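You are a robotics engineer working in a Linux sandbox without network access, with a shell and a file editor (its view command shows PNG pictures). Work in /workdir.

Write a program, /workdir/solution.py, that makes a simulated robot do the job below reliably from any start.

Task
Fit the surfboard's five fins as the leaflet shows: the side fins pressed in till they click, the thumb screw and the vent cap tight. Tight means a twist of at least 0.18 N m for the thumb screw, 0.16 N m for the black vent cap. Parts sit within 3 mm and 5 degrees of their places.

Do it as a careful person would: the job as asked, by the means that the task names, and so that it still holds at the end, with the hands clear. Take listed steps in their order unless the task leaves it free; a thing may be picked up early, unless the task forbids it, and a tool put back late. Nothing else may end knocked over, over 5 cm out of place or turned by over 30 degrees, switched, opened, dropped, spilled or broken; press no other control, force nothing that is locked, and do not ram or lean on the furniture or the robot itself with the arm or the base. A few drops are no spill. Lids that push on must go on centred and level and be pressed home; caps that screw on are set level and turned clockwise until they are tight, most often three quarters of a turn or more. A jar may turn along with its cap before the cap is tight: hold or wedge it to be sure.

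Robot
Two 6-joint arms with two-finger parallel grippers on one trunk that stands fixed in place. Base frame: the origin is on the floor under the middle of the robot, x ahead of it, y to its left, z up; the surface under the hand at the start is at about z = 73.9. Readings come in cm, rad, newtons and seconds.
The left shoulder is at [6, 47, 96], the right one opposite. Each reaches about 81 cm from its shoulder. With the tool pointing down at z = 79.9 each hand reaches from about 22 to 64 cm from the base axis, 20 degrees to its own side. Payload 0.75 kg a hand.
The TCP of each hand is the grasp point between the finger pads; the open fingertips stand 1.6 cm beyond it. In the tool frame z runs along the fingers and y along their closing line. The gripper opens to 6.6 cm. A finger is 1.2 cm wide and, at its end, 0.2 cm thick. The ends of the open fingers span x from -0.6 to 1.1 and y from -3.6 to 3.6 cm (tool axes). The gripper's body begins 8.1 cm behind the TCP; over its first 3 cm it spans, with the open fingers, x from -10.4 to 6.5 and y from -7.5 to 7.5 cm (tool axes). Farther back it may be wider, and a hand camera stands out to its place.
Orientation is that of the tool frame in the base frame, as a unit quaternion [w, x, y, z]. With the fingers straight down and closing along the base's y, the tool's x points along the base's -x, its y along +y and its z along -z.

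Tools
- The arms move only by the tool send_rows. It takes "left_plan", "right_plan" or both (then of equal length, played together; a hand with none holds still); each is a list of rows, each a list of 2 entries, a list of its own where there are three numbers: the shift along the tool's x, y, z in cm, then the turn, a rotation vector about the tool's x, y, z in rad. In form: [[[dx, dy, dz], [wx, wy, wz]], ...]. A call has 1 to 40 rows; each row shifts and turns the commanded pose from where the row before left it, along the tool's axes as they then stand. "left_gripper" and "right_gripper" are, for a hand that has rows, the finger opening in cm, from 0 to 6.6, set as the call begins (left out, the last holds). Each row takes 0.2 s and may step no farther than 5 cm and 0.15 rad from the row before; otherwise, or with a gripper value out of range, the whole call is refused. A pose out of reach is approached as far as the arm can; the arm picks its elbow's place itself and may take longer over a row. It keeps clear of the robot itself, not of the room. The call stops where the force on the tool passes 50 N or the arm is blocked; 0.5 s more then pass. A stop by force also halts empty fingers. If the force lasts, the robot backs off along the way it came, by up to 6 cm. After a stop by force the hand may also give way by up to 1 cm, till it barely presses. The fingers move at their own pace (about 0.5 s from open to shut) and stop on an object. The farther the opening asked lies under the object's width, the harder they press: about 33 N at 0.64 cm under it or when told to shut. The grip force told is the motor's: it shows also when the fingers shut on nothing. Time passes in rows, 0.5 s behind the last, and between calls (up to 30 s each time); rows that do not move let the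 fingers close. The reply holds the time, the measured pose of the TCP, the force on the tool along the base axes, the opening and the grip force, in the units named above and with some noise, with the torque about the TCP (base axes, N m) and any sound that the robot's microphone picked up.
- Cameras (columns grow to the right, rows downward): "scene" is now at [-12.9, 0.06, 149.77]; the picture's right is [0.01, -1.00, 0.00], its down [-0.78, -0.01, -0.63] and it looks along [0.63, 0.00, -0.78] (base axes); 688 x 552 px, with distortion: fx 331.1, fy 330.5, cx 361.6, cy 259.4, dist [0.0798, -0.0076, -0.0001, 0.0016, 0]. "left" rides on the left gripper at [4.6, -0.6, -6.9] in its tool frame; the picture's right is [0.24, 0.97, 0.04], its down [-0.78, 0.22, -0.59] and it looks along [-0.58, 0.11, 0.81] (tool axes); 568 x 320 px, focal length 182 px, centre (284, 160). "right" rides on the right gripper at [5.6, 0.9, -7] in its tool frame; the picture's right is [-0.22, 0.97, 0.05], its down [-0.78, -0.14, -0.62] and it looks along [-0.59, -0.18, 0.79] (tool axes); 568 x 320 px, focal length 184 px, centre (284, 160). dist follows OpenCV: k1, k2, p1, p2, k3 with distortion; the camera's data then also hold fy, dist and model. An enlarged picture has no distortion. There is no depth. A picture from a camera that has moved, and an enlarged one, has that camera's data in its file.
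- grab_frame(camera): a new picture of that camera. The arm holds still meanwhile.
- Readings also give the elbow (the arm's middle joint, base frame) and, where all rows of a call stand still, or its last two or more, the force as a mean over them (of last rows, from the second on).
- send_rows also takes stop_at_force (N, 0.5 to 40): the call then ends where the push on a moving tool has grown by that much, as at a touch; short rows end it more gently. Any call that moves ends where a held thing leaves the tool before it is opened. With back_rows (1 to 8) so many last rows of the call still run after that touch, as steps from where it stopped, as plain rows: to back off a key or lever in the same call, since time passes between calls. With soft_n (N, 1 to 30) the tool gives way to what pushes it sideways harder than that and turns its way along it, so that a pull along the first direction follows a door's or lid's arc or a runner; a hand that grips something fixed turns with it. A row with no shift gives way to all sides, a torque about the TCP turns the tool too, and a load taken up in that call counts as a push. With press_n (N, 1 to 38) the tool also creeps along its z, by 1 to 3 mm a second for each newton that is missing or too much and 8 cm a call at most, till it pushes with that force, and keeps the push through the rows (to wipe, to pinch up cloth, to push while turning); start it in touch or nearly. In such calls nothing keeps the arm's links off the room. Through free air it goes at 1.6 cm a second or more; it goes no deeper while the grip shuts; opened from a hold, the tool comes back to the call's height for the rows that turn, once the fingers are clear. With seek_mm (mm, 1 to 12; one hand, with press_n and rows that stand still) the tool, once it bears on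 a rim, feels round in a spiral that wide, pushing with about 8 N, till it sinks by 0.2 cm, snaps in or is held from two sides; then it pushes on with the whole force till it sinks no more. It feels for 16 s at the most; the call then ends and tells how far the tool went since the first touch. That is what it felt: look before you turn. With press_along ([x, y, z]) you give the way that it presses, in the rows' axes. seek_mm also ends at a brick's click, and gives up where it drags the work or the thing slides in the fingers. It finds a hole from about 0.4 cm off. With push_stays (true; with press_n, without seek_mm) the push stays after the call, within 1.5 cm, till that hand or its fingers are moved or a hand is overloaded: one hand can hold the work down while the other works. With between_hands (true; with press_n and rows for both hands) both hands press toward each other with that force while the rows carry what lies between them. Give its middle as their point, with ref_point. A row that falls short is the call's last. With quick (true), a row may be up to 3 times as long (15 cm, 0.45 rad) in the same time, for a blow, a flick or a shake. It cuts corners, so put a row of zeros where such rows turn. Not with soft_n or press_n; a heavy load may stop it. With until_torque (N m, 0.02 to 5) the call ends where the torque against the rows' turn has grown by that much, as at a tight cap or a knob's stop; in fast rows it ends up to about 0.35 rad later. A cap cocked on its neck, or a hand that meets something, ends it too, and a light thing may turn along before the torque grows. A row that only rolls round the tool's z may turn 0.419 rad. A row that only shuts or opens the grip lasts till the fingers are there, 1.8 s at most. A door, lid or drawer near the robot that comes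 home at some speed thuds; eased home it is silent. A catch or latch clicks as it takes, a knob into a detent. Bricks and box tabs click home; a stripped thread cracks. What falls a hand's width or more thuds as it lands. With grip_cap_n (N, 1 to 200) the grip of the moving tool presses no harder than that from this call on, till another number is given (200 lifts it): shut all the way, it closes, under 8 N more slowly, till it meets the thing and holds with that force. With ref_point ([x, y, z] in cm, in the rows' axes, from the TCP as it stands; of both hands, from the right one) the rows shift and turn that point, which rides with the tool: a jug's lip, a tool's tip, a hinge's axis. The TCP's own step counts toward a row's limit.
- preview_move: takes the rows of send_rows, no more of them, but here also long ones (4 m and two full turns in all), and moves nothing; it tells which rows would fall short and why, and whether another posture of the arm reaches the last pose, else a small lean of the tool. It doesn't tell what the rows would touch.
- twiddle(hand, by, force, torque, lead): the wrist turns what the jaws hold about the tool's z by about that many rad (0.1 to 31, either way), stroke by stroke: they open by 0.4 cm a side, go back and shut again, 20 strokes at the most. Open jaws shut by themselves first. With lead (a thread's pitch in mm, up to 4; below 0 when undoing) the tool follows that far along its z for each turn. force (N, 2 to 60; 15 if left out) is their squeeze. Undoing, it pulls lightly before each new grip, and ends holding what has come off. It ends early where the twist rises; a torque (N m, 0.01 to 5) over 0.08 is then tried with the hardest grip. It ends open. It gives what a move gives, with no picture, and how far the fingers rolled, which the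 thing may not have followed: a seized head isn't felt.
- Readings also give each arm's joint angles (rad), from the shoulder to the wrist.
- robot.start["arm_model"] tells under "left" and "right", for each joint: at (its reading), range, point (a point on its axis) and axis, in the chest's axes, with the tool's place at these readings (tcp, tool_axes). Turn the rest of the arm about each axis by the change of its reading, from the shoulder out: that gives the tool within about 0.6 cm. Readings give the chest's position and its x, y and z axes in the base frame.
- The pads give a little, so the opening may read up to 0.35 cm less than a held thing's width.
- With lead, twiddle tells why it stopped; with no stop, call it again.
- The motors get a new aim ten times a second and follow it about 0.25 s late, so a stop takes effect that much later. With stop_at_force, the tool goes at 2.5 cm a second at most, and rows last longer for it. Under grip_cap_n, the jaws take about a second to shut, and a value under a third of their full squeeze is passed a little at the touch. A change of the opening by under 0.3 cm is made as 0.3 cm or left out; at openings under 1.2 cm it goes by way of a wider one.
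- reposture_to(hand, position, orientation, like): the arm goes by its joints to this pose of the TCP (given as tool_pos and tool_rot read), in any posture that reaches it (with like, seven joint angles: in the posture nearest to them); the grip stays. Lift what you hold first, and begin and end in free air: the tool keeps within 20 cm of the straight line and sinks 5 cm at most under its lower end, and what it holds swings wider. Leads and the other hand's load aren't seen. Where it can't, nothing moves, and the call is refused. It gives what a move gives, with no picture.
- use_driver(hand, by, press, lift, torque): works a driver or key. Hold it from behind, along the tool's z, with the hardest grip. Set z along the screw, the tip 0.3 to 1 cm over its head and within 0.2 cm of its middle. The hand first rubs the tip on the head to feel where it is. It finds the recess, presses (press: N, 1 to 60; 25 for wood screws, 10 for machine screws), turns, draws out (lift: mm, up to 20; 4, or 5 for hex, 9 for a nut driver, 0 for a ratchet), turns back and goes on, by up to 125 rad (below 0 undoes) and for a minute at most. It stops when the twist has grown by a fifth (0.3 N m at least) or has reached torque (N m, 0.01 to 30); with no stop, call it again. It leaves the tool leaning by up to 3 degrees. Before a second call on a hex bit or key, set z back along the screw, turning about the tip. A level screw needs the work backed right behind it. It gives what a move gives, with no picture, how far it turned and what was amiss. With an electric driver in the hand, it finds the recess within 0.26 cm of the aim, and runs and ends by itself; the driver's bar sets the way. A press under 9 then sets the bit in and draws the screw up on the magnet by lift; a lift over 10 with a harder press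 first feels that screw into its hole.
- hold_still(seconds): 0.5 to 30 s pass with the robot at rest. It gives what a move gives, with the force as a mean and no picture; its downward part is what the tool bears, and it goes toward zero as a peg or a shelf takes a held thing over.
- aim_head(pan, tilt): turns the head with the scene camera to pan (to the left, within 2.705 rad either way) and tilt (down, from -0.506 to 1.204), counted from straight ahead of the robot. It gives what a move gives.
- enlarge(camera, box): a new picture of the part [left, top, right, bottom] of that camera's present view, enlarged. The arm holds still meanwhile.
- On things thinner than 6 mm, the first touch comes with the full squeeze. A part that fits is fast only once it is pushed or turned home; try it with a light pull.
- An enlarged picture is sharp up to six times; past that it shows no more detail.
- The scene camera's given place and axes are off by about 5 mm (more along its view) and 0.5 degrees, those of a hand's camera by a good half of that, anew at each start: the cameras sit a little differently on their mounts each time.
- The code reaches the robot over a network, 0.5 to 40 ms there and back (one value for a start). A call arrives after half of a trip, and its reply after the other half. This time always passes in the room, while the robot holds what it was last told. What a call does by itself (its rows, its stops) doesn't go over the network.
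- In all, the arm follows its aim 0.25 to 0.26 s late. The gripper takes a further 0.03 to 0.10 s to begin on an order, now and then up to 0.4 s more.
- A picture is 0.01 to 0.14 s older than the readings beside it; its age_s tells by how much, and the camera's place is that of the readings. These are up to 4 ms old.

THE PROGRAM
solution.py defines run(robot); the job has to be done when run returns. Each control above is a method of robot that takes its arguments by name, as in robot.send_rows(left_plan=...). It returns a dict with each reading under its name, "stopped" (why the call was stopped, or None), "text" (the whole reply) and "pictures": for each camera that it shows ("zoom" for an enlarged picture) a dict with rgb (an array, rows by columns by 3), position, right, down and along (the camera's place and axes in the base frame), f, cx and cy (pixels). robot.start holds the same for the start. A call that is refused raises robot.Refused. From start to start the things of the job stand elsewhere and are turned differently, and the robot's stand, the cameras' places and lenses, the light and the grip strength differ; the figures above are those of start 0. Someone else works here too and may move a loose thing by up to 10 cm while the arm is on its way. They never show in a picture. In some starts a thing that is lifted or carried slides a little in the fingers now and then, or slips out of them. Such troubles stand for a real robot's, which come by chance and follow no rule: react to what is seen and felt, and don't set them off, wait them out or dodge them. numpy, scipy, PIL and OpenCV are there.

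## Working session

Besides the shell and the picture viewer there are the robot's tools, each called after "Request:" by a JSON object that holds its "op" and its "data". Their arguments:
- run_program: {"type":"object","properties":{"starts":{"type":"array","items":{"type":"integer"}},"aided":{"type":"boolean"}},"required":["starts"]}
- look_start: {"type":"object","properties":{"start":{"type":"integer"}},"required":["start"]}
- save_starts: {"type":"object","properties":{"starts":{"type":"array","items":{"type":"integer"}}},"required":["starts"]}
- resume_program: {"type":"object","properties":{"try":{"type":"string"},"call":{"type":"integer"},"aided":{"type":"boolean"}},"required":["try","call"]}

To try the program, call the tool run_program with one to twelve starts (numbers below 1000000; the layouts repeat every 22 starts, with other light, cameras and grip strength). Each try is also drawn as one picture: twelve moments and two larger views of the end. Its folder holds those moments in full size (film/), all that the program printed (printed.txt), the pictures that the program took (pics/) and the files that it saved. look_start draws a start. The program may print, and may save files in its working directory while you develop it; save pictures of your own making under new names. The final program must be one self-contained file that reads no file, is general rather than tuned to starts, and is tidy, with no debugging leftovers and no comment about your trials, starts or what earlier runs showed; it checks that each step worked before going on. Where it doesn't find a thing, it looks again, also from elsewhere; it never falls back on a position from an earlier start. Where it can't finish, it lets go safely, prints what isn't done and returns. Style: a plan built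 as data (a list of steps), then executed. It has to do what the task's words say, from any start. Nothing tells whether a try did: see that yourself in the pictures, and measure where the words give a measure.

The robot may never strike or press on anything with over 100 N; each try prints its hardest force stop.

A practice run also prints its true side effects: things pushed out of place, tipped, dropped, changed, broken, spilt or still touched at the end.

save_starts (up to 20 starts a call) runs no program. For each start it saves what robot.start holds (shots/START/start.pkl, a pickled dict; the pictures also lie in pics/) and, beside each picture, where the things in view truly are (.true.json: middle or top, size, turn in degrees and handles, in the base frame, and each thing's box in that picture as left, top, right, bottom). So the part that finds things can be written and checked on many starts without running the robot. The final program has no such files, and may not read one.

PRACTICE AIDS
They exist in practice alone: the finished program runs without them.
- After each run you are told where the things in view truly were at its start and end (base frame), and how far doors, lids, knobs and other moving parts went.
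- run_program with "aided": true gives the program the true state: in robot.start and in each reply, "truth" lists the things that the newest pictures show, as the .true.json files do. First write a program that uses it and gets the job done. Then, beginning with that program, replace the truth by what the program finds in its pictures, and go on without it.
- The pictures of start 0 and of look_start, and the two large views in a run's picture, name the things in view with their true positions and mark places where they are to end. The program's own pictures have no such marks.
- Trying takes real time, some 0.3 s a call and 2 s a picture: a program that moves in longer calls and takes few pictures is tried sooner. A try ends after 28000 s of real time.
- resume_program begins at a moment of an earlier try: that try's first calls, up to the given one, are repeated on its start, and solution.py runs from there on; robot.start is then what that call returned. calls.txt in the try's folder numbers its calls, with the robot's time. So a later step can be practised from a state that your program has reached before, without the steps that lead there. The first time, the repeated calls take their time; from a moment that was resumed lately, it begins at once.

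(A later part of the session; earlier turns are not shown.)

```bash
cd /workdir && cat src/60_knobs.py src/70_plan.py
```

```text
# ---------------------------------------------------------------- thumb screw and vent cap

class KnobWork:
    """The right hand stands the screw holder on the board's tail, where the left can reach the knobs."""

    STANDS = [(4, -9), (6, -8.5), (8, -8), (1.5, -9.5), (9.5, -7.5)]     # in the board's frame
    HOLD = np.array([.22, 0, 1.25])     # a held knob's middle in the tool frame

    def __init__(self, rig, fins):
        self.rig, self.fins = rig, fins
        self.waiting, self.block, self.home = list(Block.SEATS), None, None
        self.height = None      # of the knob that stands in its hole

    def stored(self, name):
        """A knob and its pose in the holder."""
        knob = Knob(name, self.rig.size)
        return knob, frame(place=knob.size * Block.SEATS[name] * X + knob.stored * Z)

    def find_holder(self):
        """Look for the holder where it was last, then all over the bench and the board's tail."""
        rig = self.rig
        if self.block:
            with contextlib.suppress(Missing):
                return self.see_holder(self.block)
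        shape = self.block.shape if self.block else Block(rig.size)
        places = grid((22, -50), (74, 30 if self.block else 12), rig.bench + shape.depth, .5).reshape(-1, 3)
        places[rig.over_board(places), 2] = rig.board[2, 3] + shape.depth
        picture = rig.without_hands(rig.look("scene", places))
        parts = [*map(self.stored, self.waiting), *[(shape, frame())] * bool(self.block)]
        guesses = [search(parts, picture, places, turn(rad(np.arange(first, first + 45, 7.5))[:, None] * Z), .3)
                   for first in range(0, 360, 45)]
        for _, pose in sorted(guesses, key=lambda guess: -guess[0]):
            with contextlib.suppress(Missing):
                self.see_holder(Part(rig, shape, pose))
                shape.colour = sample(blurred(picture.rgb, 1.5), picture.project(self.block.pose[:3, 3]))
                return
        raise Missing("the screw holder is not to be seen")

    def see_holder(self, block, arm=None):
        """Correct the standing holder's pose; with the arm over it, that must be known well."""
        spread, reaches, least = (.15, (.5, .3, .15), .3) if arm else (.5, (1.2, .8, .5, .3, .15), .6)
        body = Body(block.shape, block.pose, (spread, spread, .05, .005, .005, spread / 5))
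        pose = self.rig.measure(body, "where it was", arm, reaches, least)
        block.put(upright(pose[:3, 3], yaw_of(pose)))
        self.block = block

    def grip_on_holder(self, along, lean, side):
        """The right hand's pose across the holder, with the fingertips just clear of what it stands on."""
        hand = hand_pose(0 * X, 180, lean, side)
        tips = carry(hand, np.concatenate([corners(loft)[:4] for loft in gripper_lofts(6.6)[:2]]))
        return shifted(hand, along * X - np.r_[tips[:, :2].mean(0), tips[:, 2].min() + self.block.shape.depth - .35])

    def plan_move(self, start, goals):
        """The room (cm) that the best way of moving the holder leaves, its grip and its goal."""
        arm, obstacles = self.rig.right, self.fins.obstacles()

        def room(hand):
            hands = [shifted(hand, up * Z) for up in (0, 3, 6, 9)]
            return min(1.8, 30 * arm.leeway(*hands[:2]), *(clearance(each, 6.6, obstacles) for each in hands))

        best = -np.inf, None, None
        for side, along, lean in itertools.product((0, 7, -7, 14, -14), (0, -2, 2, -4, 4), (-20, -30, -10, -40, 0, -48, 10)):
            grip = self.grip_on_holder(along, lean, side)
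            flaw = .05 * abs(side) + .05 * abs(along) + .003 * abs(lean + 20)
            at_start = room(start @ grip) if 1.8 - flaw > best[0] else -np.inf
            for rank, goal in enumerate(goals):
                if at_start - flaw - .02 * rank > best[0]:
                    best = max(best, (min(at_start, room(goal @ grip)) - flaw - .02 * rank, grip, goal),
                               key=lambda choice: choice[0])
        return best

    def move_holder(self, grip, goal):
        rig, arm, block = self.rig, self.rig.right, self.block
        over = rig.bench + 19.5 * rig.size
        if not rig.carried:
            arm.travel(arm.reachable(shifted(block.pose @ grip, 6 * Z), 0), over, 6.6)
            for _ in range(2):
                self.see_holder(block, arm)
                arm.move(shifted(block.pose @ grip, 3 * Z), 1., within=.12)
            arm.move(block.pose @ grip, .6, within=.15)
            block.clasp(arm)
            rig.carried, self.home = block, block.pose if self.home is None else self.home
        arm.move(shifted(arm.pose(), 3 * Z), .6)
        arm.travel(block.hand_for(shifted(goal, 2.5 * Z)), over, step=1.5)
        block.see_in_hand(arm, (.5, .15, .3, .02, .1, .02), (.8, .5, .3, .15), 0)
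        arm.move(block.hand_for(shifted(goal, .6 * Z)), .4, within=.2)
        block.sink(goal, .8)
        block.release(6.6)
        block.put(upright(np.r_[block.pose[:2, 3], goal[2, 3]], yaw_of(block.pose)))
        arm.move(shifted(arm.pose(), 3.5 * Z), .6)
        rig.park(arm)
        self.find_holder()

    def beside(self, pose):
        """Poses of the holder that are a little farther from the fins."""
        return [nudged(pose, np.r_[2.8 * self.fins.holder[:3, 0], rad(yaw) * Z]) for yaw in (0, 15, -15)]

    def fetch_holder(self):
        rig = self.rig
        stands = [rig.board @ upright(rig.size * np.array([x, y, Block.HEIGHT]), np.pi) for x, y in self.STANDS]
        over_screw = self.stored("screw")[1] @ hand_pose((self.HOLD[2] + 3) * Z, 180)
        stands = [stand for stand in stands if rig.left.leeway(stand @ over_screw) > .05] or stands
        if rig.carried:
            return self.move_holder(None, max(stands, key=lambda stand: rig.right.leeway(self.block.hand_for(stand))))
        rig.park(rig.right)
        self.fins.find_holder()
        self.find_holder()
        room, grip, stand = self.plan_move(self.block.pose, stands)
        if room < .9 and self.home is None:
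            aside = max(self.beside(self.block.pose), key=lambda pose: self.plan_move(pose, stands)[0])
            self.move_holder(*self.plan_move(self.block.pose, [aside])[1:])
            room, grip, stand = self.plan_move(self.block.pose, stands)
        self.move_holder(grip, stand)

    def return_holder(self):
        if self.rig.carried:
            return self.move_holder(None, self.beside(self.home)[0])
        self.fins.find_holder()
        self.find_holder()
        room, grip, goal = self.plan_move(self.block.pose, [self.home])
        if room < .9:
            room, grip, goal = self.plan_move(self.block.pose, [self.home, *self.beside(self.home)])
        self.move_holder(grip, goal)

    def hand_at(self, place, yaw):
        return hand_pose(place, yaw) @ frame(place=-self.HOLD)

    def best_yaw(self, place, rise):
        """For the left hand round a knob there: clear of the fins, with both cameras' views apart."""
        arm, obstacles = self.rig.left, self.fins.obstacles()
        to_head = unit(self.rig.head[:3, 3] - place)
        sight = place + np.arange(3, 25, .5)[:, None] * to_head

        def merit(yaw):
            hands = self.hand_at(place, yaw), self.hand_at(place + rise * Z, yaw)
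            apart = norm(unit((hands[0] @ arm.eye)[:3, 3] - place) - to_head)
            return (min(1.5, 20 * arm.leeway(*hands), clearance(hands[0], 4.5, obstacles))
                    + .3 * min(clearance(hand, 3, sight) for hand in hands) + .6 * min(apart, .8))

        return max(range(0, 360, 10), key=merit)

    def pick(self, name):
        rig, arm = self.rig, self.rig.left
        shape, seat = self.stored(name)
        self.find_holder()
        spread, reaches = (.4, .4, .05, .01, .01, .001), (.6, .4, .25, .15)
        pose = rig.measure(Body(shape, self.block.pose @ seat, spread), "in its holder", None, reaches)
        yaw = self.best_yaw(pose[:3, 3], 2)
        arm.travel(self.hand_at(pose[:3, 3] + 3 * Z, yaw), rig.board[2, 3] + 17, shape.thick + 1.6)
        for height in (1.5, 0, 0):
            pose = rig.measure(Body(shape, pose, spread), "in its holder", arm, reaches)
            arm.move(self.hand_at(pose[:3, 3] + height * Z, yaw), .5, within=.07)
        knob = Part(rig, shape, pose)
        knob.clasp(arm)
        rig.carried = knob
        arm.move(shifted(arm.pose(), 2.5 * Z), .3)
        return knob

    def set_in(self, knob):
        rig, arm, shape = self.rig, self.rig.left, knob.shape
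        plate = Fin.PLATE[3] * rig.size * (shape.name == "screw")
        place = rig.seat(shape.name)[:3, 3] + (plate + shape.depth) * Z
        mouth = upright(place, yaw_of(self.hand_at(place, self.best_yaw(place, -1)) @ knob.seat))
        self.height = place[2] - plate - .4
        arm.travel(knob.hand_for(shifted(mouth, 2 * Z)), rig.board[2, 3] + 19)
        arm.move(knob.hand_for(shifted(mouth, .8 * Z)), .5, within=.12)
        for spread in (.15, .2, .3):
            knob.see_in_hand(arm, (.2, .2, .2, .02, .02, .001), (.6, .4, .25, .15), .3)
            arm.move(knob.hand_for(shifted(mouth, .3 * Z)), .5, within=.07)
            if knob.feel_in(mouth, plate + .2, spread):
                return knob.sink(mouth, 1.6)
            knob.lift_off(mouth, .8)
        raise Trouble(f"the {shape.title} does not go into its hole")

    def insert(self, name):
        """Bring the knob from the holder and stand it in its hole."""
        try:
            knob = self.rig.carried or self.pick(name)
        except Missing:
            if self.height is None:
                raise
            self.see_set(Knob(name, self.rig.size))
        else:
            self.set_in(knob)
            self.height = knob.pose[2, 3]
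            knob.release(knob.shape.thick + 1.3)
        self.waiting.remove(name)

    def see_set(self, shape, arm=None):
        """Where the knob is that stands in its hole."""
        pose = frame(place=np.r_[self.rig.seat(shape.name)[:2, 3], self.height])
        pose = self.rig.measure(Body(shape, pose, (.03, .03, .3, .001, .001, .001)), "in its hole", arm, (.5, .3, .15))
        self.height = pose[2, 3]
        return pose[:3, 3]

    @staticmethod
    def is_tight(felt, torque):
        """Whether the knob has stood well over that torque, or, with slipping pads, a little over it for long."""
        return (len(felt) > 3 and min(felt[-4:]) > torque + .14) or sum(each > torque + .05 for each in felt) > 60

    def stroke(self, knob, torque, felt):
        """Turn the held knob clockwise: fast till it resists, then in small steps whose torques go into felt."""
        arm, place = knob.arm, knob.pose[:3, 3]
        end = arm.low[5] + .05
        if max(felt[-5:], default=0) < .1 and arm.roll_to(end, self.HOLD, .1, until_torque=.09):
            return
        for count in range(45):
            step = np.clip((torque + .2 - (felt[-1] if count else 0)) / 6, 0, .05)
            arm.roll_to(arm.command[5] - step, self.HOLD, rest=5)
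            felt.append(arm.reading("ft_torque")[2])
            wandered, loose = norm(knob.pose[:3, 3] - place) > .35, count > 5 and max(felt[-5:]) < .1
            if wandered or loose or arm.command[5] < end or self.is_tight(felt, torque):
                return

    def tighten(self, name, torque):
        """Screw the knob down stroke by stroke."""
        rig, arm, shape, felt = self.rig, self.rig.left, Knob(name, self.rig.size), []
        place = np.r_[rig.seat(name)[:2, 3], self.height]
        if norm(arm.pose()[:3, 3] - place) > 3:
            arm.travel(self.hand_at(place + 1.5 * Z, self.best_yaw(place, 1)), rig.board[2, 3] + 19, shape.thick + 1.3)
        looking = arm.joints()[5]
        for _ in range(20):
            place = self.see_set(shape, arm)
            if norm(carry(arm.pose(), self.HOLD) - place) > .25:
                arm.move(self.hand_at(place, np.degrees(yaw_of(arm.pose()))), .3, within=.1)
            arm.roll_to(arm.high[5] - .08, 0 * X)
            arm.move(self.hand_at(place, np.degrees(yaw_of(arm.pose()))), .3, within=.07)
            knob = Part(rig, shape, frame(place=place))
            knob.clasp(arm)
            self.stroke(knob, torque, felt)
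            arm.grip(shape.thick + 1.5)
            if self.is_tight(felt, torque):
                self.height = None
                arm.move(shifted(arm.pose(), 4 * Z), 1.)
                return rig.park(arm)
            arm.roll_to(looking, 0 * X)
        raise Trouble(f"the {shape.title} does not come tight")


# ---------------------------------------------------------------- the job

ATTEMPTS = 4


def make_plan(rig, fins, knobs):
    """The steps in the leaflet's order: what each is called, what does it, and with which arguments."""
    plan = [
        ("find the board", rig.find_board, ()),
        ("calibrate the left arm", rig.calibrate, ("left",)),
        ("calibrate the right arm", rig.calibrate, ("right",)),
        ("set the red centre fin in", fins.insert, ("centre",)),
        ("seat the red centre fin", fins.press_home, ("centre", False)),
        ("bring the screw holder within reach", knobs.fetch_holder, ()),
        ("set the thumb screw in", knobs.insert, ("screw",)),
        ("tighten the thumb screw", knobs.tighten, ("screw", .18)),
        ("set the vent cap in", knobs.insert, ("vent",)),
        ("tighten the vent cap", knobs.tighten, ("vent", .16)),
        ("put the screw holder back", knobs.return_holder, ()),
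    ]
    for box in ("far rear", "near rear", "far front", "near front"):
        plan += [(f"set the {box} fin in", fins.insert, (box,)),
                 (f"press the {box} fin till it clicks", fins.press_home, (box, True))]
    return plan


def carry_out(rig, title, action, arguments):
    """Do one step; after a trouble, draw the hands back and go on from what is then seen."""
    for _ in range(ATTEMPTS):
        try:
            action(*arguments)
            return True
        except Trouble as trouble:
            print(f"{title}: {trouble}")
        with contextlib.suppress(Trouble):
            rig.draw_back()
    return False


def let_go(rig):
    """Lower what is still carried onto the board, open the fingers and take the hands away."""
    with contextlib.suppress(Trouble):
        if rig.carried:
            rig.carried.set_down(carry(rig.board, rig.size * np.array([6, -7, 0])))
        rig.draw_back()


def run(robot):
    rig = Rig(robot)
    fins = FinWork(rig)
    plan = make_plan(rig, fins, KnobWork(rig, fins))
    for number, step in enumerate(plan):
        if not carry_out(rig, *step):
            let_go(rig)
            print("Not done: " + "; ".join(title for title, _, _ in plan[number:]) + ".")
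            return
    print("All five fins are fitted, and the thumb screw and the vent cap are tight.")
```

```bash
cd /workdir && cat src/30_picture.py src/35_board.py src/37_shapes.py
```

```text
# ---------------------------------------------------------------- pictures

class Picture:
    """A picture and its camera; pose is the camera's, as told at first and corrected later."""

    def __init__(self, camera, data):
        self.camera, self.rgb = camera, np.array(data["rgb"], np.float32, order="C")
        left, _, right = np.linalg.svd(np.array([data["right"], data["down"], data["along"]]).T)
        self.told = self.pose = frame(left @ right, data["position"])
        self.focal = np.array([data["f"], data.get("fy", data["f"])])
        self.centre = np.array([data["cx"], data["cy"]]) - .5
        self.dist = data.get("dist")
        self.size = np.array(self.rgb.shape[1::-1])

    def pixels(self, seen):
        """Pixels of points given in the camera's frame."""
        flat = seen[..., :2] / np.maximum(seen[..., 2:], .05)
        if self.dist is not None:
            k1, k2, p1, p2, k3 = self.dist
            square = np.minimum((flat ** 2).sum(-1, keepdims=True), 3)
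            flat = (flat * (1 + square * (k1 + square * (k2 + square * k3))
                            + 2 * (flat @ [p2, p1])[..., None]) + square * [p2, p1])
        return flat * self.focal + self.centre

    def project(self, points):
        return self.pixels((points - self.pose[:3, 3]) @ self.pose[:3, :3])

    def rays(self, pixels):
        flat = (pixels - self.centre) / self.focal
        return unit(np.concatenate([flat, np.ones_like(flat[..., :1])], -1) @ self.pose[:3, :3].T)

    def slopes(self, points):
        """How the points' pixels change as the points move: n by 2 by 3."""
        steps = self.project(points[:, None] + .01 * np.eye(3)) - self.project(points)[:, None]
        return steps.transpose(0, 2, 1) / .01

    def box_round(self, points, most=6.):
        """The box to enlarge so that it shows the points."""
        pixels = np.clip(self.project(points), 0, self.size)
        low, high = pixels.min(0), pixels.max(0)
        half = self.size / 2 * np.clip(((high - low) / self.size).max(), 1 / most, .98)
        middle = np.clip((low + high) / 2, half, self.size - half - 1)
        return [int(value) for value in (*(middle - half), *(middle + half))]

    def hide(self, points):
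        """Blank what the hull of the points covers."""
        seen = carry(inv(self.pose), points)
        pixels = self.pixels(seen[seen[:, 2] > .5]).round().astype(np.int32)
        if len(pixels) > 2:
            cv2.fillConvexPoly(self.rgb, cv2.convexHull(pixels), (np.nan,) * 3)


def sample(image, pixels):
    """The image's values at the pixels; not a number outside it."""
    flat = np.clip(pixels.reshape(-1, 2), -9, 9999).astype(np.float32)
    block = np.resize(flat, (len(flat) // 1024 + 1, 1024, 2))
    values = cv2.remap(image, block, None, cv2.INTER_LINEAR, borderValue=(np.nan,) * 4)
    return values.reshape(-1, *image.shape[2:])[:len(flat)].reshape(pixels.shape[:-1] + image.shape[2:])


def blurred(image, sigma):
    return cv2.GaussianBlur(image, (0, 0), sigma)


def find_edges(picture, points, normals, reach, fitting):
    """Seek each outline point's edge across the outline, up to reach cm away.

    fitting(inside, outside) rates the colours on both sides from 0 to 1. Gives which points
    have an edge, the edges' pixels and the directions sought in."""
    slopes, starts = picture.slopes(points), picture.project(points)
    sight = points - picture.pose[:3, 3]
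    along = unit(np.einsum("nij,nj->ni", slopes, np.cross(sight, normals)))
    across = along[:, ::-1] * [1, -1]
    per_cm = np.einsum("ni,nij,nj->n", across, slopes, normals)
    across *= np.sign(per_cm)[:, None]
    span = np.clip(reach * picture.focal[0] / norm(sight, axis=1), 2, 70)
    steps = np.arange(-np.ceil(span.max()) - 5, np.ceil(span.max()) + 5.1, .5)
    lines = starts[:, None] + steps[:, None] * across[:, None]
    colours = sum(sample(picture.rgb, lines + k * along[:, None]) for k in (-1, 0, 1)) / 3
    inside, outside = colours[:, 2:-14], colours[:, 14:-2]
    change = np.nan_to_num(norm(colours[:, 10:-6] - colours[:, 6:-10], axis=2))
    peak = (change >= np.roll(change, 1, 1)) & (change >= np.roll(change, -1, 1))
    near = np.maximum(1 - .6 * (steps[8:-8] / span[:, None]) ** 2, 0) * (abs(steps[8:-8]) <= span[:, None])
    fit = np.nan_to_num(fitting(inside, outside))
    score = peak * (fit > .3) * (change > 8) * fit * np.sqrt(change) * near
    rows, best = np.arange(len(points)), score.argmax(1)
    window = colours[rows[:, None], best[:, None] + np.arange(3, 14)]
    first, jump = window[:, :2].mean(1), window[:, -2:].mean(1) - window[:, :2].mean(1)
    share = np.einsum("nkc,nc->nk", window[:, 2:-2] - first[:, None], jump) / ((jump ** 2).sum(1) + 1)[:, None]
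    fine = 1.75 - np.clip(share, -.2, 1.2).sum(1) / 2
    found = (score[rows, best] > 0) & (abs(fine) < 1.2) & (sight @ picture.pose[:3, 2] > .5)
    return found, starts + (steps[best + 8] + fine)[:, None] * across, across


class Body:
    """Something whose pose is fitted, expected near a pose with a spread (cm and rad) on its axes."""

    def __init__(self, shape, pose, spread=None):
        self.shape, self.pose, self.expected = shape, pose, pose
        self.spread = None if spread is None else np.repeat(spread, 6 // len(spread))
        self.seen, self.doubt = {}, None


def fit_outlines(pictures, bodies, reaches, camera_spread=None):
    """Move the free bodies, and the cameras named in camera_spread, till outlines lie on edges.

    Each body's seen then holds, by camera, the share of its outline that lies on an edge, and
    doubt its pose's covariance. Gives the free cameras as bodies."""
    cameras = {p.camera: Body(None, p.pose, camera_spread[p.camera])
               for p in pictures if p.camera in (camera_spread or {})}
    free = [body for body in (*bodies, *cameras.values()) if body.spread is not None]
    column = {body: slice(6 * k, 6 * k + 6) for k, body in enumerate(free)}
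    prior = np.zeros((6 * len(free),) * 2)
    for body in free:
        axes = np.kron(np.eye(2), body.expected[:3, :3])
        prior[column[body], column[body]] = axes @ np.diag(body.spread ** -2.) @ axes.T
    for reach in reaches:
        matches = []
        for picture, body in itertools.product(pictures, bodies):
            points, normals = body.shape.outline(carry(inv(body.pose), picture.pose[:3, 3]))
            found, edges, across = find_edges(picture, carry(body.pose, points), normals @ body.pose[:3, :3].T,
                                              reach, body.shape.fitting)
            matches.append((picture, body, points[found], edges[found], across[found], len(points)))
        for attempt in range(5):
            normal = prior.copy()
            pull = prior @ np.concatenate([gap(body.pose, body.expected) for body in free])
            for body in bodies:
                body.seen = {}
            for picture, body, points, edges, across, count in matches:
                places = carry(body.pose, points)
                slope = np.einsum("ni,nij->nj", across, picture.slopes(places))
                miss = ((edges - picture.project(places)) * across).sum(1)
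                per_cm = picture.focal[0] / norm(places - picture.pose[:3, 3], axis=1)
                noise = np.hypot(.4, body.shape.ROUGH * per_cm)
                tolerance = np.maximum(noise, reach * per_cm * .5 * .7 ** attempt)
                weight = .15 / noise ** 2 / (1 + (miss / tolerance / 1.5) ** 2) ** 2
                slopes = np.zeros((len(points), len(prior)))
                for mover, sign in ((body, 1), (cameras.get(picture.camera), -1)):
                    if mover in column:
                        slopes[:, column[mover]] = sign * np.c_[slope, np.cross(places - mover.pose[:3, 3], slope)]
                normal += slopes.T @ (slopes * weight[:, None])
                pull += slopes.T @ (miss * weight)
                share = (abs(miss) < 2.5 * noise).sum() / count
                body.seen[picture.camera] = max(share, body.seen.get(picture.camera, 0))
            doubt = inv(normal)
            for body in free:
                body.pose = nudged(body.pose, (doubt @ pull)[column[body]])
                body.doubt = doubt[column[body], column[body]]
            for picture in pictures:
                if picture.camera in cameras:
                    picture.pose = cameras[picture.camera].pose
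    return cameras


# ---------------------------------------------------------------- the things' shapes
# Measures are in cm at size 1. A thing's x points to the board's tail and its z up.

class Boxes:
    """The black boxes in the board's face; the origin is the middle of the centre fin's."""

    ROUGH = .01
    HEIGHT = 9.2        # of the face over the bench
    PLACES = {"centre": (0, 0, 12.8, 2.27), "screw": (-10, 0, 2.27, 1.97), "vent": (-23.5, 0, 2.76, 2.46),
              "far rear": (-4.5, 11.2, 6.45, 2.02), "near rear": (-4.5, -11.2, 6.45, 2.02),
              "far front": (-17.5, 15, 8.47, 2.02), "near front": (-17.5, -15, 8.47, 2.02)}
    HALF_WIDTHS = [(-90, 25), (-28, 22), (-10, 19), (0, 16), (7, 13), (12.8, 10)]

    def __init__(self, size):
        points, normals = [], []
        for (x, y, length, width), sign in itertools.product(self.PLACES.values(), (1, -1)):
            for t in np.linspace(.3 - length / 2, length / 2 - .3, int(length / .35)):
                points.append((x + t, y + sign * width / 2, 0))
                normals.append(sign * Y)
            for t in np.array([-.8, -.6, -.4, .4, .6, .8]) * width / 2:
                points.append((x + sign * length / 2, y + t, 0))
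                normals.append(sign * X)
        self.points, self.normals = size * np.array(points), np.array(normals)

    def outline(self, eye):
        along = np.cross(Z, self.normals)
        normals = unit(np.cross(self.points - eye, along))
        return self.points, normals * np.sign((normals * self.normals).sum(1))[:, None]

    @staticmethod
    def fitting(inside, outside):
        face = np.percentile(np.nan_to_num(outside[..., 1]), 85)
        return 1. * ((outside[..., 1] > np.maximum(1.4 * inside[..., 1] + 15, .55 * face))
                     & (outside[..., 1] > .95 * outside[..., 0]) & (inside[..., 0] < 1.4 * inside[..., 2] + 12))

    def contrast(self, picture, poses):
        """How well the boxes show, for each of the board's poses in the camera's frame."""
        green = blurred(picture.rgb[..., 1], 1.2)
        sides = [sample(green, picture.pixels((self.points[::3] + k * self.normals[::3])
                                              @ poses[:, :3, :3].transpose(0, 2, 1) + poses[:, None, :3, 3]))
                 for k in (-.6, .6, -2.9)]
        return np.nan_to_num(np.minimum(sides[1], sides[2]) - sides[0]).clip(-10, 80).mean(1)


def rim(line, across, half, radius=0., step=.3):
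    """Both edges of a slab's rim: rows of place, outward normal, face normal and rounding."""
    rows = []
    for start, end in itertools.pairwise(np.asarray(line, float)):
        outward, count = unit(np.cross(end - start, across)), int(norm(end - start) / step) + 1
        for k, side in itertools.product(range(count), (1, -1)):
            place = start + (end - start) * (k + .5) / count - radius * outward + side * (half - radius) * across
            rows.append([*place, *outward, *(side * across), radius])
    return rows


def ring(middle, radius, count=24):
    angles = np.linspace(0, 2 * np.pi, count + 1)[:, None]
    return middle + radius / np.cos(np.pi / count) * (np.cos(angles) * X + np.sin(angles) * Y)


def ramp(values, zero, one):
    return np.clip((values - zero) / (one - zero), 0, 1)


def weighted_median(values, weights):
    order = np.argsort(values)
    return values[order[np.searchsorted(np.cumsum(weights[order]), weights.sum() / 2)]]


def hue_purity_light(colours):
    red, green, blue = np.moveaxis(colours, -1, 0)
    light = colours.max(-1)
    hue = np.degrees(np.arctan2(3 ** .5 * (green - blue), 2 * red - green - blue))
    return hue, (light - colours.min(-1)) / (light + 8), light


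class Solid:
    """A shape given by its edges. CREASES tells whether edges inside its outline show too."""

    ROUGH, CREASES = .02, False

    def __init__(self, name, size, edges):
        self.name, self.size = name, size
        edges = np.array(edges)
        self.points, self.rounding = size * edges[:, :3], size * edges[:, 9]
        self.outward, self.faces = edges[:, 3:6], edges[:, 6:9]

    def outline(self, eye):
        """The points of the outline seen from eye, and their normals across the view."""
        rim_seen, face_seen = (((eye - self.points) * normals).sum(1) - self.rounding
                               for normals in (self.outward, self.faces))
        shown = (rim_seen * face_seen < 0) | (self.CREASES & (face_seen > 0))
        normals = unit(np.cross(eye - self.points, np.cross(self.outward, self.faces)))
        normals *= np.sign((normals * (self.outward + (rim_seen * face_seen < 0)[:, None] * self.faces)).sum(1))[:, None]
        return (self.points + self.rounding[:, None] * normals)[shown], normals[shown]

    def fitting(self, inside, outside):
        return ramp(norm(inside - outside, axis=-1), 4, 24)


class Fin(Solid):
    """The origin is the middle of the tab's top."""

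    # The blade's outline from the foot of its leading edge on, in shares of its base and height.
    BLADE = np.array([(-.491, 0), (-.128, .56), (-.065, .646), (.018, .726), (.113, .791), (.51, .988),
                      (.574, 1.001), (.649, .986), (.736, .927), (.735, .882), (.581, .742), (.523, .658),
                      (.454, .462), (.436, .376), (.436, .278), (.488, 0)])
    # Base, height, thickness, the tab's length, depth and thickness, and the hue.
    KINDS = {"red": [12.63, 13.33, .79, 11.07, 1.58, .65, 2], "orange": [10.89, 11.06, .645, 6.9, 1.4, .45, 19],
             "yellow": [8.24, 8.4, .645, 4.9, 1.4, .45, 48]}
    PLATE = -11, -5.1, .89, .38     # of the red fin: from, to, half width, thickness

    def __init__(self, name, size, seated=False):
        base, height, thick, length, depth, tab, self.hue = self.KINDS[name]
        end = 0 if seated else length / 2
        edges = rim(np.insert([(-end, 0), *(self.BLADE * (base, height)), (end, 0)], 1, 0, 1), Y, thick / 2, .19)
        if not seated:
            foot = np.array([(1, 0, -.1), (1, 0, -1), (-1, 0, -1), (-1, 0, -.1)]) * (length / 2, 0, depth)
            edges += rim(foot, Y, tab / 2, .1, .2)
        if name == "red":
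            front, back, half, plate = self.PLATE
            sides = np.array([(back, half), (front, half), (front, -half), (back, -half)])
            edges += rim(np.insert(sides, 2, plate / 2, 1), Z, plate / 2, .03)
        super().__init__(name, size, edges)
        self.base, self.height, self.thick, self.depth = size * np.array([base, height, thick, depth])
        self.seated, self.title = seated, f"{name} fin"

    def spot(self, along, up):
        return np.array([along * self.base, 0, up * self.height])

    def filled(self):
        """Points all over the fin."""
        return np.linspace(self.points[::3], self.spot(.15, .4), 3, endpoint=False).reshape(-1, 3)

    def likeness(self, colours):
        hue, purity, light = hue_purity_light(colours)
        return ramp(abs(hue - self.hue), 20, 13) * ramp(purity, .35, .9) * ramp(light, 25, 90)

    def fitting(self, inside, outside):
        """Colours are rated against the fin's own, which is the commonest fin-like one inside."""
        inner = np.nan_to_num(inside[:, :inside.shape[1] // 2 + 1]).reshape(-1, 3)
        weights = self.likeness(inner) ** 2
        own_hue, own_purity, _ = (weighted_median(values, weights) for values in hue_purity_light(inner))

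        def rating(colours):
            hue, purity, light = hue_purity_light(colours)
            return ramp(abs(hue - own_hue), 22, 6) * ramp(purity / (own_purity + .01), .15, .9) * ramp(light, 25, 70)

        return ramp(rating(inside) - rating(outside), 0, .4)


class Knob(Solid):
    """The thumb screw or the vent cap; the origin is the middle of its head."""

    ROUGH = .04
    # The head's radius and height, how far below its middle the tip is, and that middle over the holder's top.
    KINDS = {"screw": [1.22, 1.25, 2.58, 1.18], "vent": [1.38, 1.38, 1.9, .82]}
    TITLES = {"screw": "thumb screw", "vent": "vent cap"}

    def __init__(self, name, size):
        radius, height = self.KINDS[name][:2]
        super().__init__(name, size, rim(ring(0 * Z, radius, 36), Z, height / 2, .05))
        self.radius, self.height, self.depth, self.stored = size * np.array(self.KINDS[name])
        self.CREASES, self.thick, self.title = name == "screw", 2 * self.radius, self.TITLES[name]

    def likeness(self, colours):
        _, purity, light = hue_purity_light(colours)
        return ramp(light, 110, 60) if self.name == "vent" else ramp(purity, .4, .2)

    def fitting(self, inside, outside):
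        if self.name == "screw":
            return super().fitting(inside, outside)
        return ramp(outside.max(-1) / (inside.max(-1) + 5), 1.1, 2) * ramp(inside.max(-1), 150, 90)


class Block(Solid):
    """The screw holder; the origin is the middle of its top, with the vent cap toward x."""

    CREASES = True
    LENGTH, WIDTH, HEIGHT = 12, 5, 2.4
    SEATS = {"screw": -3, "vent": 3}

    def __init__(self, size):
        half = np.array([self.LENGTH, self.WIDTH, self.HEIGHT]) / 2
        edges = rim(half * [(1, 1, -1), (-1, 1, -1), (-1, -1, -1), (1, -1, -1), (1, 1, -1)], Z, half[2])
        for end in ([(-1, 0, -2), (-1, 0, 0)], [(1, 0, 0), (1, 0, -2)]):
            edges += rim(half * end, Y, half[1])
        super().__init__("screw holder", size, edges)
        self.thick, self.depth, self.title = size * self.WIDTH, size * self.HEIGHT, self.name
        self.colour = None      # of its top, once it has been seen

    def likeness(self, colours):
        return ramp(norm(colours - self.colour, axis=-1), 60, 10)

    def fitting(self, inside, outside):
        wooden = ramp((inside[..., 0] - inside[..., 2]) / (inside.max(-1) + 8), .08, .22)
        return wooden * super().fitting(inside, outside)


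def search(parts, picture, places, turns, margin=.4):
    """The score and pose of the best of all places and turns for a group of shapes with their poses."""
    maps = {shape: blurred(shape.likeness(picture.rgb).astype(np.float32), 1.) for shape, _ in parts}

    def scores(axes, spots, count, apart):
        total = 0
        for shape, seat in parts:
            pose = frame(axes) @ seat
            points, normals = shape.outline(carry(inv(pose), picture.pose[:3, 3] - spots.mean(0)))
            some = np.linspace(0, len(points) - 1, count + 2).astype(int)[1:-1]
            inside, outside = (sample(maps[shape], picture.project(carry(pose, (points + k * normals)[some]) + spots[:, None]))
                               for k in (-apart, apart))
            total = total + np.nan_to_num(inside - outside).mean(1) / len(parts)
        return total

    best = -1, None
    for axes in turns:
        likely = places[np.argsort(scores(axes, places, 8, 1.5 * margin))[-100:]]
        fine = scores(axes, likely, 40, margin)
        if fine.max() > best[0]:
            best = fine.max(), frame(axes, likely[fine.argmax()])
    return best


def grid(low, high, height, cell):
    xs, ys = (np.arange(a, b + 1e-6, cell) for a, b in zip(low, high))
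    return np.stack(np.broadcast_arrays(xs[:, None], ys, height), -1)
```

```bash
cd /workdir && cat src/40_rig.py; cat dev/e5.py; cat dev/dbg.py; cat dev/ed.py; cat dev/sm.sh; ls dev; ls
```

```text
# ---------------------------------------------------------------- calibration

BENCH_HEIGHT = 73.9


class Rig:
    """Both arms and the head camera, calibrated against the boxes of the strapped-down board."""

    # Stations from which a hand looks at the board: the place from the centre box, yaw, lean, side.
    STATIONS = {
        "left": [((-8, 12, 19), 180, 0, 0), ((-3, 15, 18), 130, 10, 0), ((0, 17, 17), 90, 0, 0),
                 ((-6, 14, 17), 180, 5, -30), ((-3, 12, 15), -130, 20, 0), ((-2, 14, 18), -90, 15, 0),
                 ((2, 18, 14), -90, 55, 0), ((6, 18, 13), -90, 35, -15), ((-7, 14, 11), -90, 35, 0)],
        "right": [((-15, -21, 22), -135, 0, 0), ((-11, -17, 21), -90, -10, 0), ((-9, -18, 23), 180, 0, 25),
                  ((-8, -16, 24), 135, 45, 15), ((-6, -13, 25), 90, 75, 0), ((-3, -12, 22), 90, 55, 0),
                  ((-7, -14, 24), 80, 62, -15)]}

    def __init__(self, robot):
        self.link = Link(robot)
        self.left, self.right = Arm(self.link, "left"), Arm(self.link, "right")
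        self.arms = {"left": self.left, "right": self.right}
        self.views = {side: Picture(side, robot.start["pictures"][side]) for side in self.arms}
        self.told_eyes = {side: arm.eye for side, arm in self.arms.items()}
        self.size, self.board, self.head = 1., None, None
        self.sightings, self.errors = [], np.zeros(47)
        self.carried = None

    def look(self, camera, points=None, most=6.):
        """A picture, enlarged round the points if any, with the camera's calibrated pose."""
        pose = self.head if camera == "scene" else self.arms[camera].pose() @ self.arms[camera].eye
        self.views[camera].pose = pose
        picture = self.link.picture(camera, None if points is None else self.views[camera].box_round(points, most))
        picture.pose = pose
        return picture

    def without_hands(self, picture):
        """The picture with the grippers' fingers blanked; for the head camera, all their parts."""
        for side, arm in self.arms.items():
            for loft in gripper_lofts(arm.reading("width"))[:4 if side == picture.camera else None]:
                if picture.camera in ("scene", side):
                    picture.hide(carry(arm.pose(), corners(loft)))
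        return picture

    def measure(self, body, where, arm=None, reaches=(.8, .5, .3, .15), least=.42, guesses=()):
        """Fit the body to new pictures of the head and the arm; give its pose and correct the arm's.

        If it fits badly where it is expected, the guesses are tried as its poses too."""
        points = carry(body.pose, body.shape.points)
        pictures = [self.look("scene", np.r_[points + 1.5, points - 1.5])]
        if arm:
            pictures.append(self.without_hands(self.look(arm.side)))
        eye, fits = pictures[-1].pose, []
        for guess in (body.pose, *guesses):
            body.pose, pictures[-1].pose = guess, eye
            fit_outlines(pictures, [body, Body(Boxes(self.size), self.board)], reaches, arm and {arm.side: (.15, .004)})
            fits.append((sum(body.seen.values()) + .1 * (not fits), max(body.seen.values()), body.pose, pictures[-1].pose))
            if fits[-1][1] > .75:
                break
        _, seen, pose, eye = max(fits, key=lambda fit: fit[0])
        if seen < least:
            raise Missing(f"the {body.shape.title} is not to be seen {where}")
        if arm:
            arm.local = arm.local + gap(arm.pose(), eye @ inv(arm.eye))
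        return pose

    def park(self, arm):
        """Take the hand up and out of the head camera's view of the work."""
        arm.travel(hand_pose(arm.shoulder + [24, 6, 12], 180), BENCH_HEIGHT + 29)

    def draw_back(self):
        """Take each hand that carries nothing off the work."""
        if self.carried and not self.carried.is_in(self.carried.arm):
            self.carried = None
        for arm in self.arms.values():
            arm.relax()
            if not self.carried or self.carried.arm is not arm:
                if arm.reading("width") > .3:
                    arm.grip(min(6.6, arm.reading("width") + 1.3))
                arm.move(arm.reachable(backed(arm.pose(), 5), 0), 1.)
                self.park(arm)

    def find_board(self):
        for arm in self.arms.values():
            self.park(arm)
        for pan, tilt in ((.1, .85), (.4, .8), (-.2, .8)):
            self.link.act("aim_head", pan=pan, tilt=tilt)
            view = self.views["scene"] = self.link.picture("scene")
            self.head = view.told
            self.size, self.board = self.search_board(view)
            boxes = Boxes(self.size)
            picture = self.look("scene", carry(self.board, 1.15 * boxes.points + X))
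            board = Body(boxes, self.board, (2, 2, 4, .01, .01, .1))
            fit_outlines([picture], [board], (1, .7, .4, .2))
            if board.seen["scene"] > .6:
                self.sight("scene", [picture], board.pose)
                self.first_board, self.first_size = self.board, self.size
                return self.adjust()
        raise Trouble("the board's fin boxes are not to be seen")

    @staticmethod
    def search_board(view, cell=.35):
        """Match the boxes' pattern against the dark marks in a view from above."""
        plan = grid((15, -25), (90, 80), BENCH_HEIGHT + Boxes.HEIGHT, cell)
        green = np.nan_to_num(sample(view.rgb, view.project(plan))[..., 1])
        dark = cv2.morphologyEx(green, cv2.MORPH_BLACKHAT, np.ones((13, 13)))
        span = np.arange(-66, 67) * cell
        offsets = np.stack(np.broadcast_arrays(span[:, None], span, 0.), -1)
        best = (-1,)
        for size, yaw in itertools.product(np.arange(.86, 1.15, .025), rad(np.arange(-120, -59, 2))):
            spots = offsets @ turn(Z * yaw) / size - 9 * X
            pattern = sum((abs(spots[..., 0] - x) < length / 2) & (abs(spots[..., 1] - y) < width / 2)
                          for x, y, length, width in Boxes.PLACES.values())
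            _, score, _, (column, row) = cv2.minMaxLoc(
                cv2.matchTemplate(dark, pattern.astype(np.float32), cv2.TM_CCOEFF_NORMED))
            if score > best[0]:
                best = score, size, upright(plan[row + 66, column + 66], yaw) @ frame(place=9 * size * X)
        return best[1:]

    def sight(self, camera, pictures, board_pose):
        """Note where the pictures put their camera against the board, if they show enough of it."""
        board = Body(Boxes(self.size), board_pose)
        fit_outlines(pictures, [board], (1, .8, .5), {camera: (1, .05)})
        eye = fit_outlines(pictures, [board], (.4, .25, .12), {camera: (3, .1)})[camera]
        if board.seen[camera] < .3:
            return False
        pose = inv(board_pose) @ eye.pose
        pose[:3, 3] /= self.size
        doubt = eye.doubt + np.diag(np.repeat([.04, .002], 3) ** 2) * (camera in self.arms)
        joints = self.arms[camera].joints() if camera in self.arms else None
        self.sightings.append((camera, joints, pose, np.linalg.cholesky(inv(doubt)).T))
        return True

    def adjust(self):
        """Fit the board's pose and size and the errors of cameras and joints to all sightings."""
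        per_arm = np.r_[.015, .015, .015, .05, .05, .05, 1e-5, .001, .002, .015, .015, 1e-5, [.2] * 3, [.003] * 3]
        spread = np.r_[5, 5, 5, .2, .1, .3, .3, .5, [.005] * 3, per_arm, per_arm]

        def take(errors):
            values = errors * spread
            self.board = nudged(self.first_board, np.r_[values[:3], 0, 0, values[3]])
            self.size = self.first_size * (1 + values[4])
            self.head = self.views["scene"].told @ nudged(frame(), values[5:11])
            for (side, arm), own in zip(self.arms.items(), values[11:].reshape(2, 3, 6)):
                arm.offset, arm.flex, arm.eye = own[0], own[1], nudged(self.told_eyes[side], own[2])

        def misfit(errors):
            take(errors)
            misses = [errors, [(self.bench - BENCH_HEIGHT) / .8]]
            for camera, joints, pose, weights in self.sightings:
                arm = self.arms.get(camera)
                expected = arm.forward(joints + arm.hidden(joints)) @ arm.eye if arm else self.head
                miss = weights @ gap(expected, self.board @ frame(pose[:3, :3], pose[:3, 3] * self.size))
                misses.append(miss / (1 + miss @ miss / 25) ** .3)
            return np.concatenate(misses)

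        self.errors = least_squares(misfit, self.errors, ftol=1e-4, max_nfev=25).x
        take(self.errors)

    @property
    def bench(self):
        return self.board[2, 3] - Boxes.HEIGHT * self.size

    def seat(self, name):
        """The pose of a box's mouth."""
        return self.board @ frame(place=self.size * np.r_[Boxes.PLACES[name][:2], 0])

    def over_board(self, points, margin=0.):
        """Which points lie over or under the board, widened by the margin."""
        x, y, _ = carry(inv(self.board), points).T
        return abs(y) - margin < self.size * np.interp((x - margin) / self.size, *np.transpose(Boxes.HALF_WIDTHS), right=-99)

    def calibrate(self, side):
        """Look at the board from several stations and learn how the arm's readings are off."""
        arm, count = self.arms[side], 0
        for place, *angles in self.STATIONS[side]:
            pose = arm.reachable(hand_pose(self.board[:3, 3] + place, *angles), .1)
            if arm.leeway(pose) < .05:
                continue
            arm.move(pose, grip=6.6)
            if self.sight_board(arm):
                count += 1
                if count in (1, 3):
                    self.adjust()
        if count < 4:
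            raise Trouble(f"the {side} hand's camera does not find the board")
        self.adjust()
        self.park(arm)

    def sight_board(self, arm):
        boxes, picture = Boxes(self.size), self.without_hands(self.look(arm.side))
        swings = rad(list(itertools.product(np.arange(-11, 11.1, 1), np.arange(-11, 11.1, 1), np.arange(-8, 9, 2))))
        turned = np.tile(np.eye(4), (len(swings), 1, 1))
        turned[:, :3, :3] = turn(swings)
        best = turned[boxes.contrast(picture, turned @ inv(picture.pose) @ self.board).argmax()]
        seeming = carry(picture.pose @ best @ inv(picture.pose) @ self.board, 1.1 * boxes.points + X)
        pictures, box = [picture], picture.box_round(seeming)
        if box[2] - box[0] < .6 * picture.size[0]:
            pictures.append(self.without_hands(self.look(arm.side, seeming)))
        for each in pictures:
            each.pose = each.pose @ inv(best)
        return self.sight(arm.side, pictures, self.board)




def _wrap(cls,name,after):
    f=getattr(cls,name)
    def g(s,*a,**k):
        v=f(s,*a,**k); after(s,v,*a,**k); return v
    setattr(cls,name,g)
_wrap(Part,'bear',lambda s,v,mouth,force,deeper,aside=(0,0): dbg('#%d'%SPY.n,'f',force,np.array(aside) if any(aside) else '',g6(gap(mouth,s.pose)),'F',np.round(s.arm.reading('contact_force')).astype(int)))
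_wrap(Part,'sink',lambda s,v,mouth,*a: dbg('sink',s.shape.name,v,s.depth(mouth)))
_wrap(Part,'clasp',lambda s,v,arm: dbg('take #%d'%SPY.n,s.shape.name,arm.side,p6(s.seat),arm.reading('width')))
def _stroke(s,knob,torque,felt,f=KnobWork.stroke):
    n,p,q=len(felt),knob.pose[:3,3],knob.arm.joints()[5]; f(s,knob,torque,felt); dbg('stroke',q-knob.arm.joints()[5],carry(inv(knob.arm.pose()),p),'h',s.height-s.rig.board[2,3],*[round(100*x) for x in felt[n:]])
KnobWork.stroke=_stroke
def _sih(s,viewer,*a,f=Part.see_in_hand):
    b=s.seat; n=len(_fits); f(s,viewer,*a); dbg('held #%d'%SPY.n,s.shape.name,'slid',g6(gap(frame(place=Z),s.seat@inv(b)@frame(place=Z))),'local',viewer.local[:3],len(_fits)-n,*[np.array(list(x['bodies'][0][6].values())) for x in (_fits[n],max(_fits[n:],key=lambda x:sum(x['bodies'][0][6].values())))])
Part.see_in_hand=_sih
_wrap(KnobWork,'plan_move',lambda s,v,*a: dbg('plan',v[0],p6(v[1]),carry(inv(s.rig.board),v[2][:3,3])))
_wrap(FinWork,'set_in',lambda s,v,fin,box: dbg('in',box,'tilt',np.degrees(tilt_of(v))))
_wrap(FinWork,'way_out',lambda s,v,*a: dbg('drawn',norm(gap(v[0],v[1])[:3])))
_wrap(FinWork,'misfit',lambda s,v,shape,box: dbg('final',box,v is not None and g6((v.reshape(2,3)@s.rig.board[:3,:3]).ravel()),s.clicked))
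_pt=FinWork.press_on_top
def _press(s,*a):
    b=Arm.bear
    def bb(arm,goals,force,point): b(arm,goals,force,point); dbg('top',force,(arm.pose()@frame(place=(.3,0,1.65)))[:3,3]-point,arm.reading('contact_force'))
    Arm.bear=bb
    try: _pt(s,*a)
    finally: Arm.bear=b
FinWork.press_on_top=_press
def run(robot):
    if CK: r,w,k,first=restore()
    else: r=Rig(robot); w=FinWork(r); k=KnobWork(r,w); first=0
    for i,(title,action,args) in list(enumerate(make_plan(r,w,k)))[first:]:
        if i>2: ck(title[:22],r,w,k,i)
        def act(*a):
            try: action(*a)
            except Trouble as t: dbg('TROUBLE #%d'%SPY.n,t,[f.name for f in _tb.extract_tb(t.__traceback__)][1:]); raise
        dbg('STEP #%d'%SPY.n,title)
        if not carry_out(r,title,act,args): let_go(r); print('GAVE UP',title); return dbg('GAVE UP')
        if i==2: show_cal(r)
    dbg('DONE'); print('DONE')


# ================= development only
import pickle as _pk, time as _time, os as _os, traceback as _tb
np.set_printoptions(precision=2, suppress=True, linewidth=250)
_out = None
def dbg(*a):
    global _out
    if _out is None: _out = open('out.txt', 'w')
    print(' '.join(' '.join(('%.2f' % x) if isinstance(x, float) else str(x) for x in a).split()), file=_out, flush=True)
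def g6(v): return str(np.asarray(v[:3])) + str(np.degrees(v[3:]).round(1))
def p6(M): return str(M[:3, 3]) + str(Rotation.from_matrix(M[:3, :3]).as_euler('ZYX', True).round(1))
class Spy:
    def __init__(s, robot):
        s._r = robot; s.start = robot.start; s.Refused = robot.Refused; s.n = 0; s.truth = robot.start.get('truth'); s.log = []
    def __getattr__(s, name):
        def call(**kw):
            r = getattr(s._r, name)(**kw); s.n += 1
            if r.get('truth') is not None: s.truth = r['truth']
            k = dict(r); k['pictures'] = {c: {a: (cv2.imencode('.jpg', b, [cv2.IMWRITE_JPEG_QUALITY, 97, cv2.IMWRITE_JPEG_SAMPLING_FACTOR, cv2.IMWRITE_JPEG_SAMPLING_FACTOR_444])[1] if a == 'rgb' else b) for a, b in p.items()} for c, p in r.get('pictures', {}).items()}
            s.log.append((name, kw, k))
            if name not in ('grab_frame', 'enlarge'):
                extra = [l for l in r['text'].split('\n') if not l.startswith(('left_', 'right_', 'chest', 'head', 'clock', 'left joints', 'right joints'))]
                if extra: dbg('   #%d' % s.n, name, extra)
            return r
        return call
SPY = None
_fit = fit_outlines
_fits = []
def fit_outlines(pictures, bodies, reaches, camera_spread=None):
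    before = [p.pose for p in pictures]; start = [b.pose for b in bodies]
    cams = _fit(pictures, bodies, reaches, camera_spread)
    if SPY: _fits.append(dict(n=SPY.n, pics=[(p.n, p.camera, b, p.pose) for p, b in zip(pictures, before)], reaches=reaches, cs=camera_spread,
        bodies=[(type(b.shape).__name__, getattr(b.shape, 'name', '')+'!'*getattr(b.shape,'seated',0), getattr(b.shape, 'size', None), s0, b.pose, b.spread, dict(b.seen)) for b, s0 in zip(bodies, start)]))
    return cams
_pi = Picture.__init__
def _pinit(s, camera, data): _pi(s, camera, data); s.n = SPY.n if SPY else 0
Picture.__init__ = _pinit
_bi = Boxes.__init__
def _binit(s, size): _bi(s, size); s.size = size
Boxes.__init__ = _binit
def st(arm, tag=''):
    dbg('#%d' % SPY.n, tag, arm.side[0], arm.pose()[:3, 3], 'lead', (arm.lead * 1e3).round().astype(int), 'F', arm.reading('contact_force'), 'T', arm.reading('ft_torque'), 'w', arm.reading('width'), arm.reading('finger_force'))
def tr(name):
    return [(t['centre'], t.get('yaw'), t.get('tilt'), t['foot_top_z']) for t in (SPY.truth or []) if name in t['name']]
_run = run
def run(robot):
    global SPY
    SPY = Spy(robot)
    try: _run(SPY)
    except Exception: dbg(_tb.format_exc()); print(_tb.format_exc().strip().split(chr(10))[-1])
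    finally:
        dbg('cpu', _time.process_time()); _pk.dump(dict(start=robot.start, log=SPY.log, fits=_fits), open('log.pkl', 'wb'))
def show_cal(r,full=False):
    dbg('size',round(r.size,4)*100,'board',p6(r.board),'bench',r.bench,'head',r.errors[5:11])
    for s,a in r.arms.items(): dbg(s,'off',np.degrees(a.offset),'flex',np.degrees(a.flex),'eye',g6(gap(r.told_eyes[s],a.eye)))
    res=[]
    for camera,joints,pose,w in r.sightings:
        arm=r.arms.get(camera); e=arm.forward(joints+arm.hidden(joints))@arm.eye if arm else r.head
        m=gap(e,r.board@frame(pose[:3,:3],pose[:3,3]*r.size)); res.append('%s%.1f'%(camera[0],norm(w@m)))
    dbg('res',*res)
import io as _io, base64 as _b64, zlib as _zl
class _P(_pk.Pickler):
    def persistent_id(s, o):
        if isinstance(o, Spy): return 'SPY'
        if isinstance(o, type) and globals().get(o.__name__) is o and o.__module__ == __name__: return o.__name__
        if isinstance(o, np.ndarray) and o.ndim == 3 and o.size > 1e5: return 'NONE'
class _U(_pk.Unpickler):
    def persistent_load(s, k): return None if k == 'NONE' else globals()[k]
def ck(tag, *objs):
    f = _io.BytesIO(); _P(f).dump((SPY.n + SPY.base, objs)); open('ck_%d_%s.bin' % (SPY.n + SPY.base, tag.replace(' ', '_')), 'wb').write(_b64.b64encode(_zl.compress(f.getvalue())))
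def restore():
    SPY.base, objs = _U(_io.BytesIO(_zl.decompress(_b64.b64decode(CK)))).load(); return objs
Spy.base = 0
def sub(f,old,new,count=1):
    p='/workdir/'+f if '/' in f else __import__('glob').glob('/workdir/src/'+f+'*')[0]; s=open(p).read()
    assert old in s,(f,old[:60]); open(p,'w').write(s.replace(old,new) if count==0 else s.replace(old,new,count))
def between(f,a,b,new):
    p='/workdir/'+f if '/' in f else __import__('glob').glob('/workdir/src/'+f+'*')[0]; s=open(p).read()
    i=s.index(a); j=s.index(b,i+1) if b else len(s); open(p,'w').write(s[:i]+new+s[j:])
#!/bin/bash
# per-step call counts
for d in /workdir/runs/$1_start*; do echo -n "${d##*start}: "; grep -E '^(STEP|TROUBLE)' $d/out.txt | awk '{n=substr($2,2); if(NR>1) printf "%d ", n-p; if($1=="TROUBLE") printf "T "; p=n}'; echo; done
b7.py
b8.py
b9.py
b9.tpl
base.py
board1.py
build.sh
cal1.pkl
cal1.py
cal2.py
crop.py
dbg.py
e1.py
e2.py
e3.py
e4.py
e5.py
e6.py
e7.py
ed.py
f1.py
f2.py
f3.py
f4.py
f5.py
fr1.py
g1.py
k1.py
k2.py
k3.py
k4.py
k5.py
kin0.py
layouts.pkl
ld.py
lib.py
mk.py
mock.py
mock.txt
mont.py
mv.py
overview.py
r1.py
sf.py
show.py
sm.sh
t.py
t10.py
t2.py
t3.py
t4.py
t5.py
t6.py
t7.py
t8.py
t9.py
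v.sh
views.pkl
vis0.py
x_lib.py
dev
pics
runs
shots
solution.py
src
src_019
src_020
start0
survey
```

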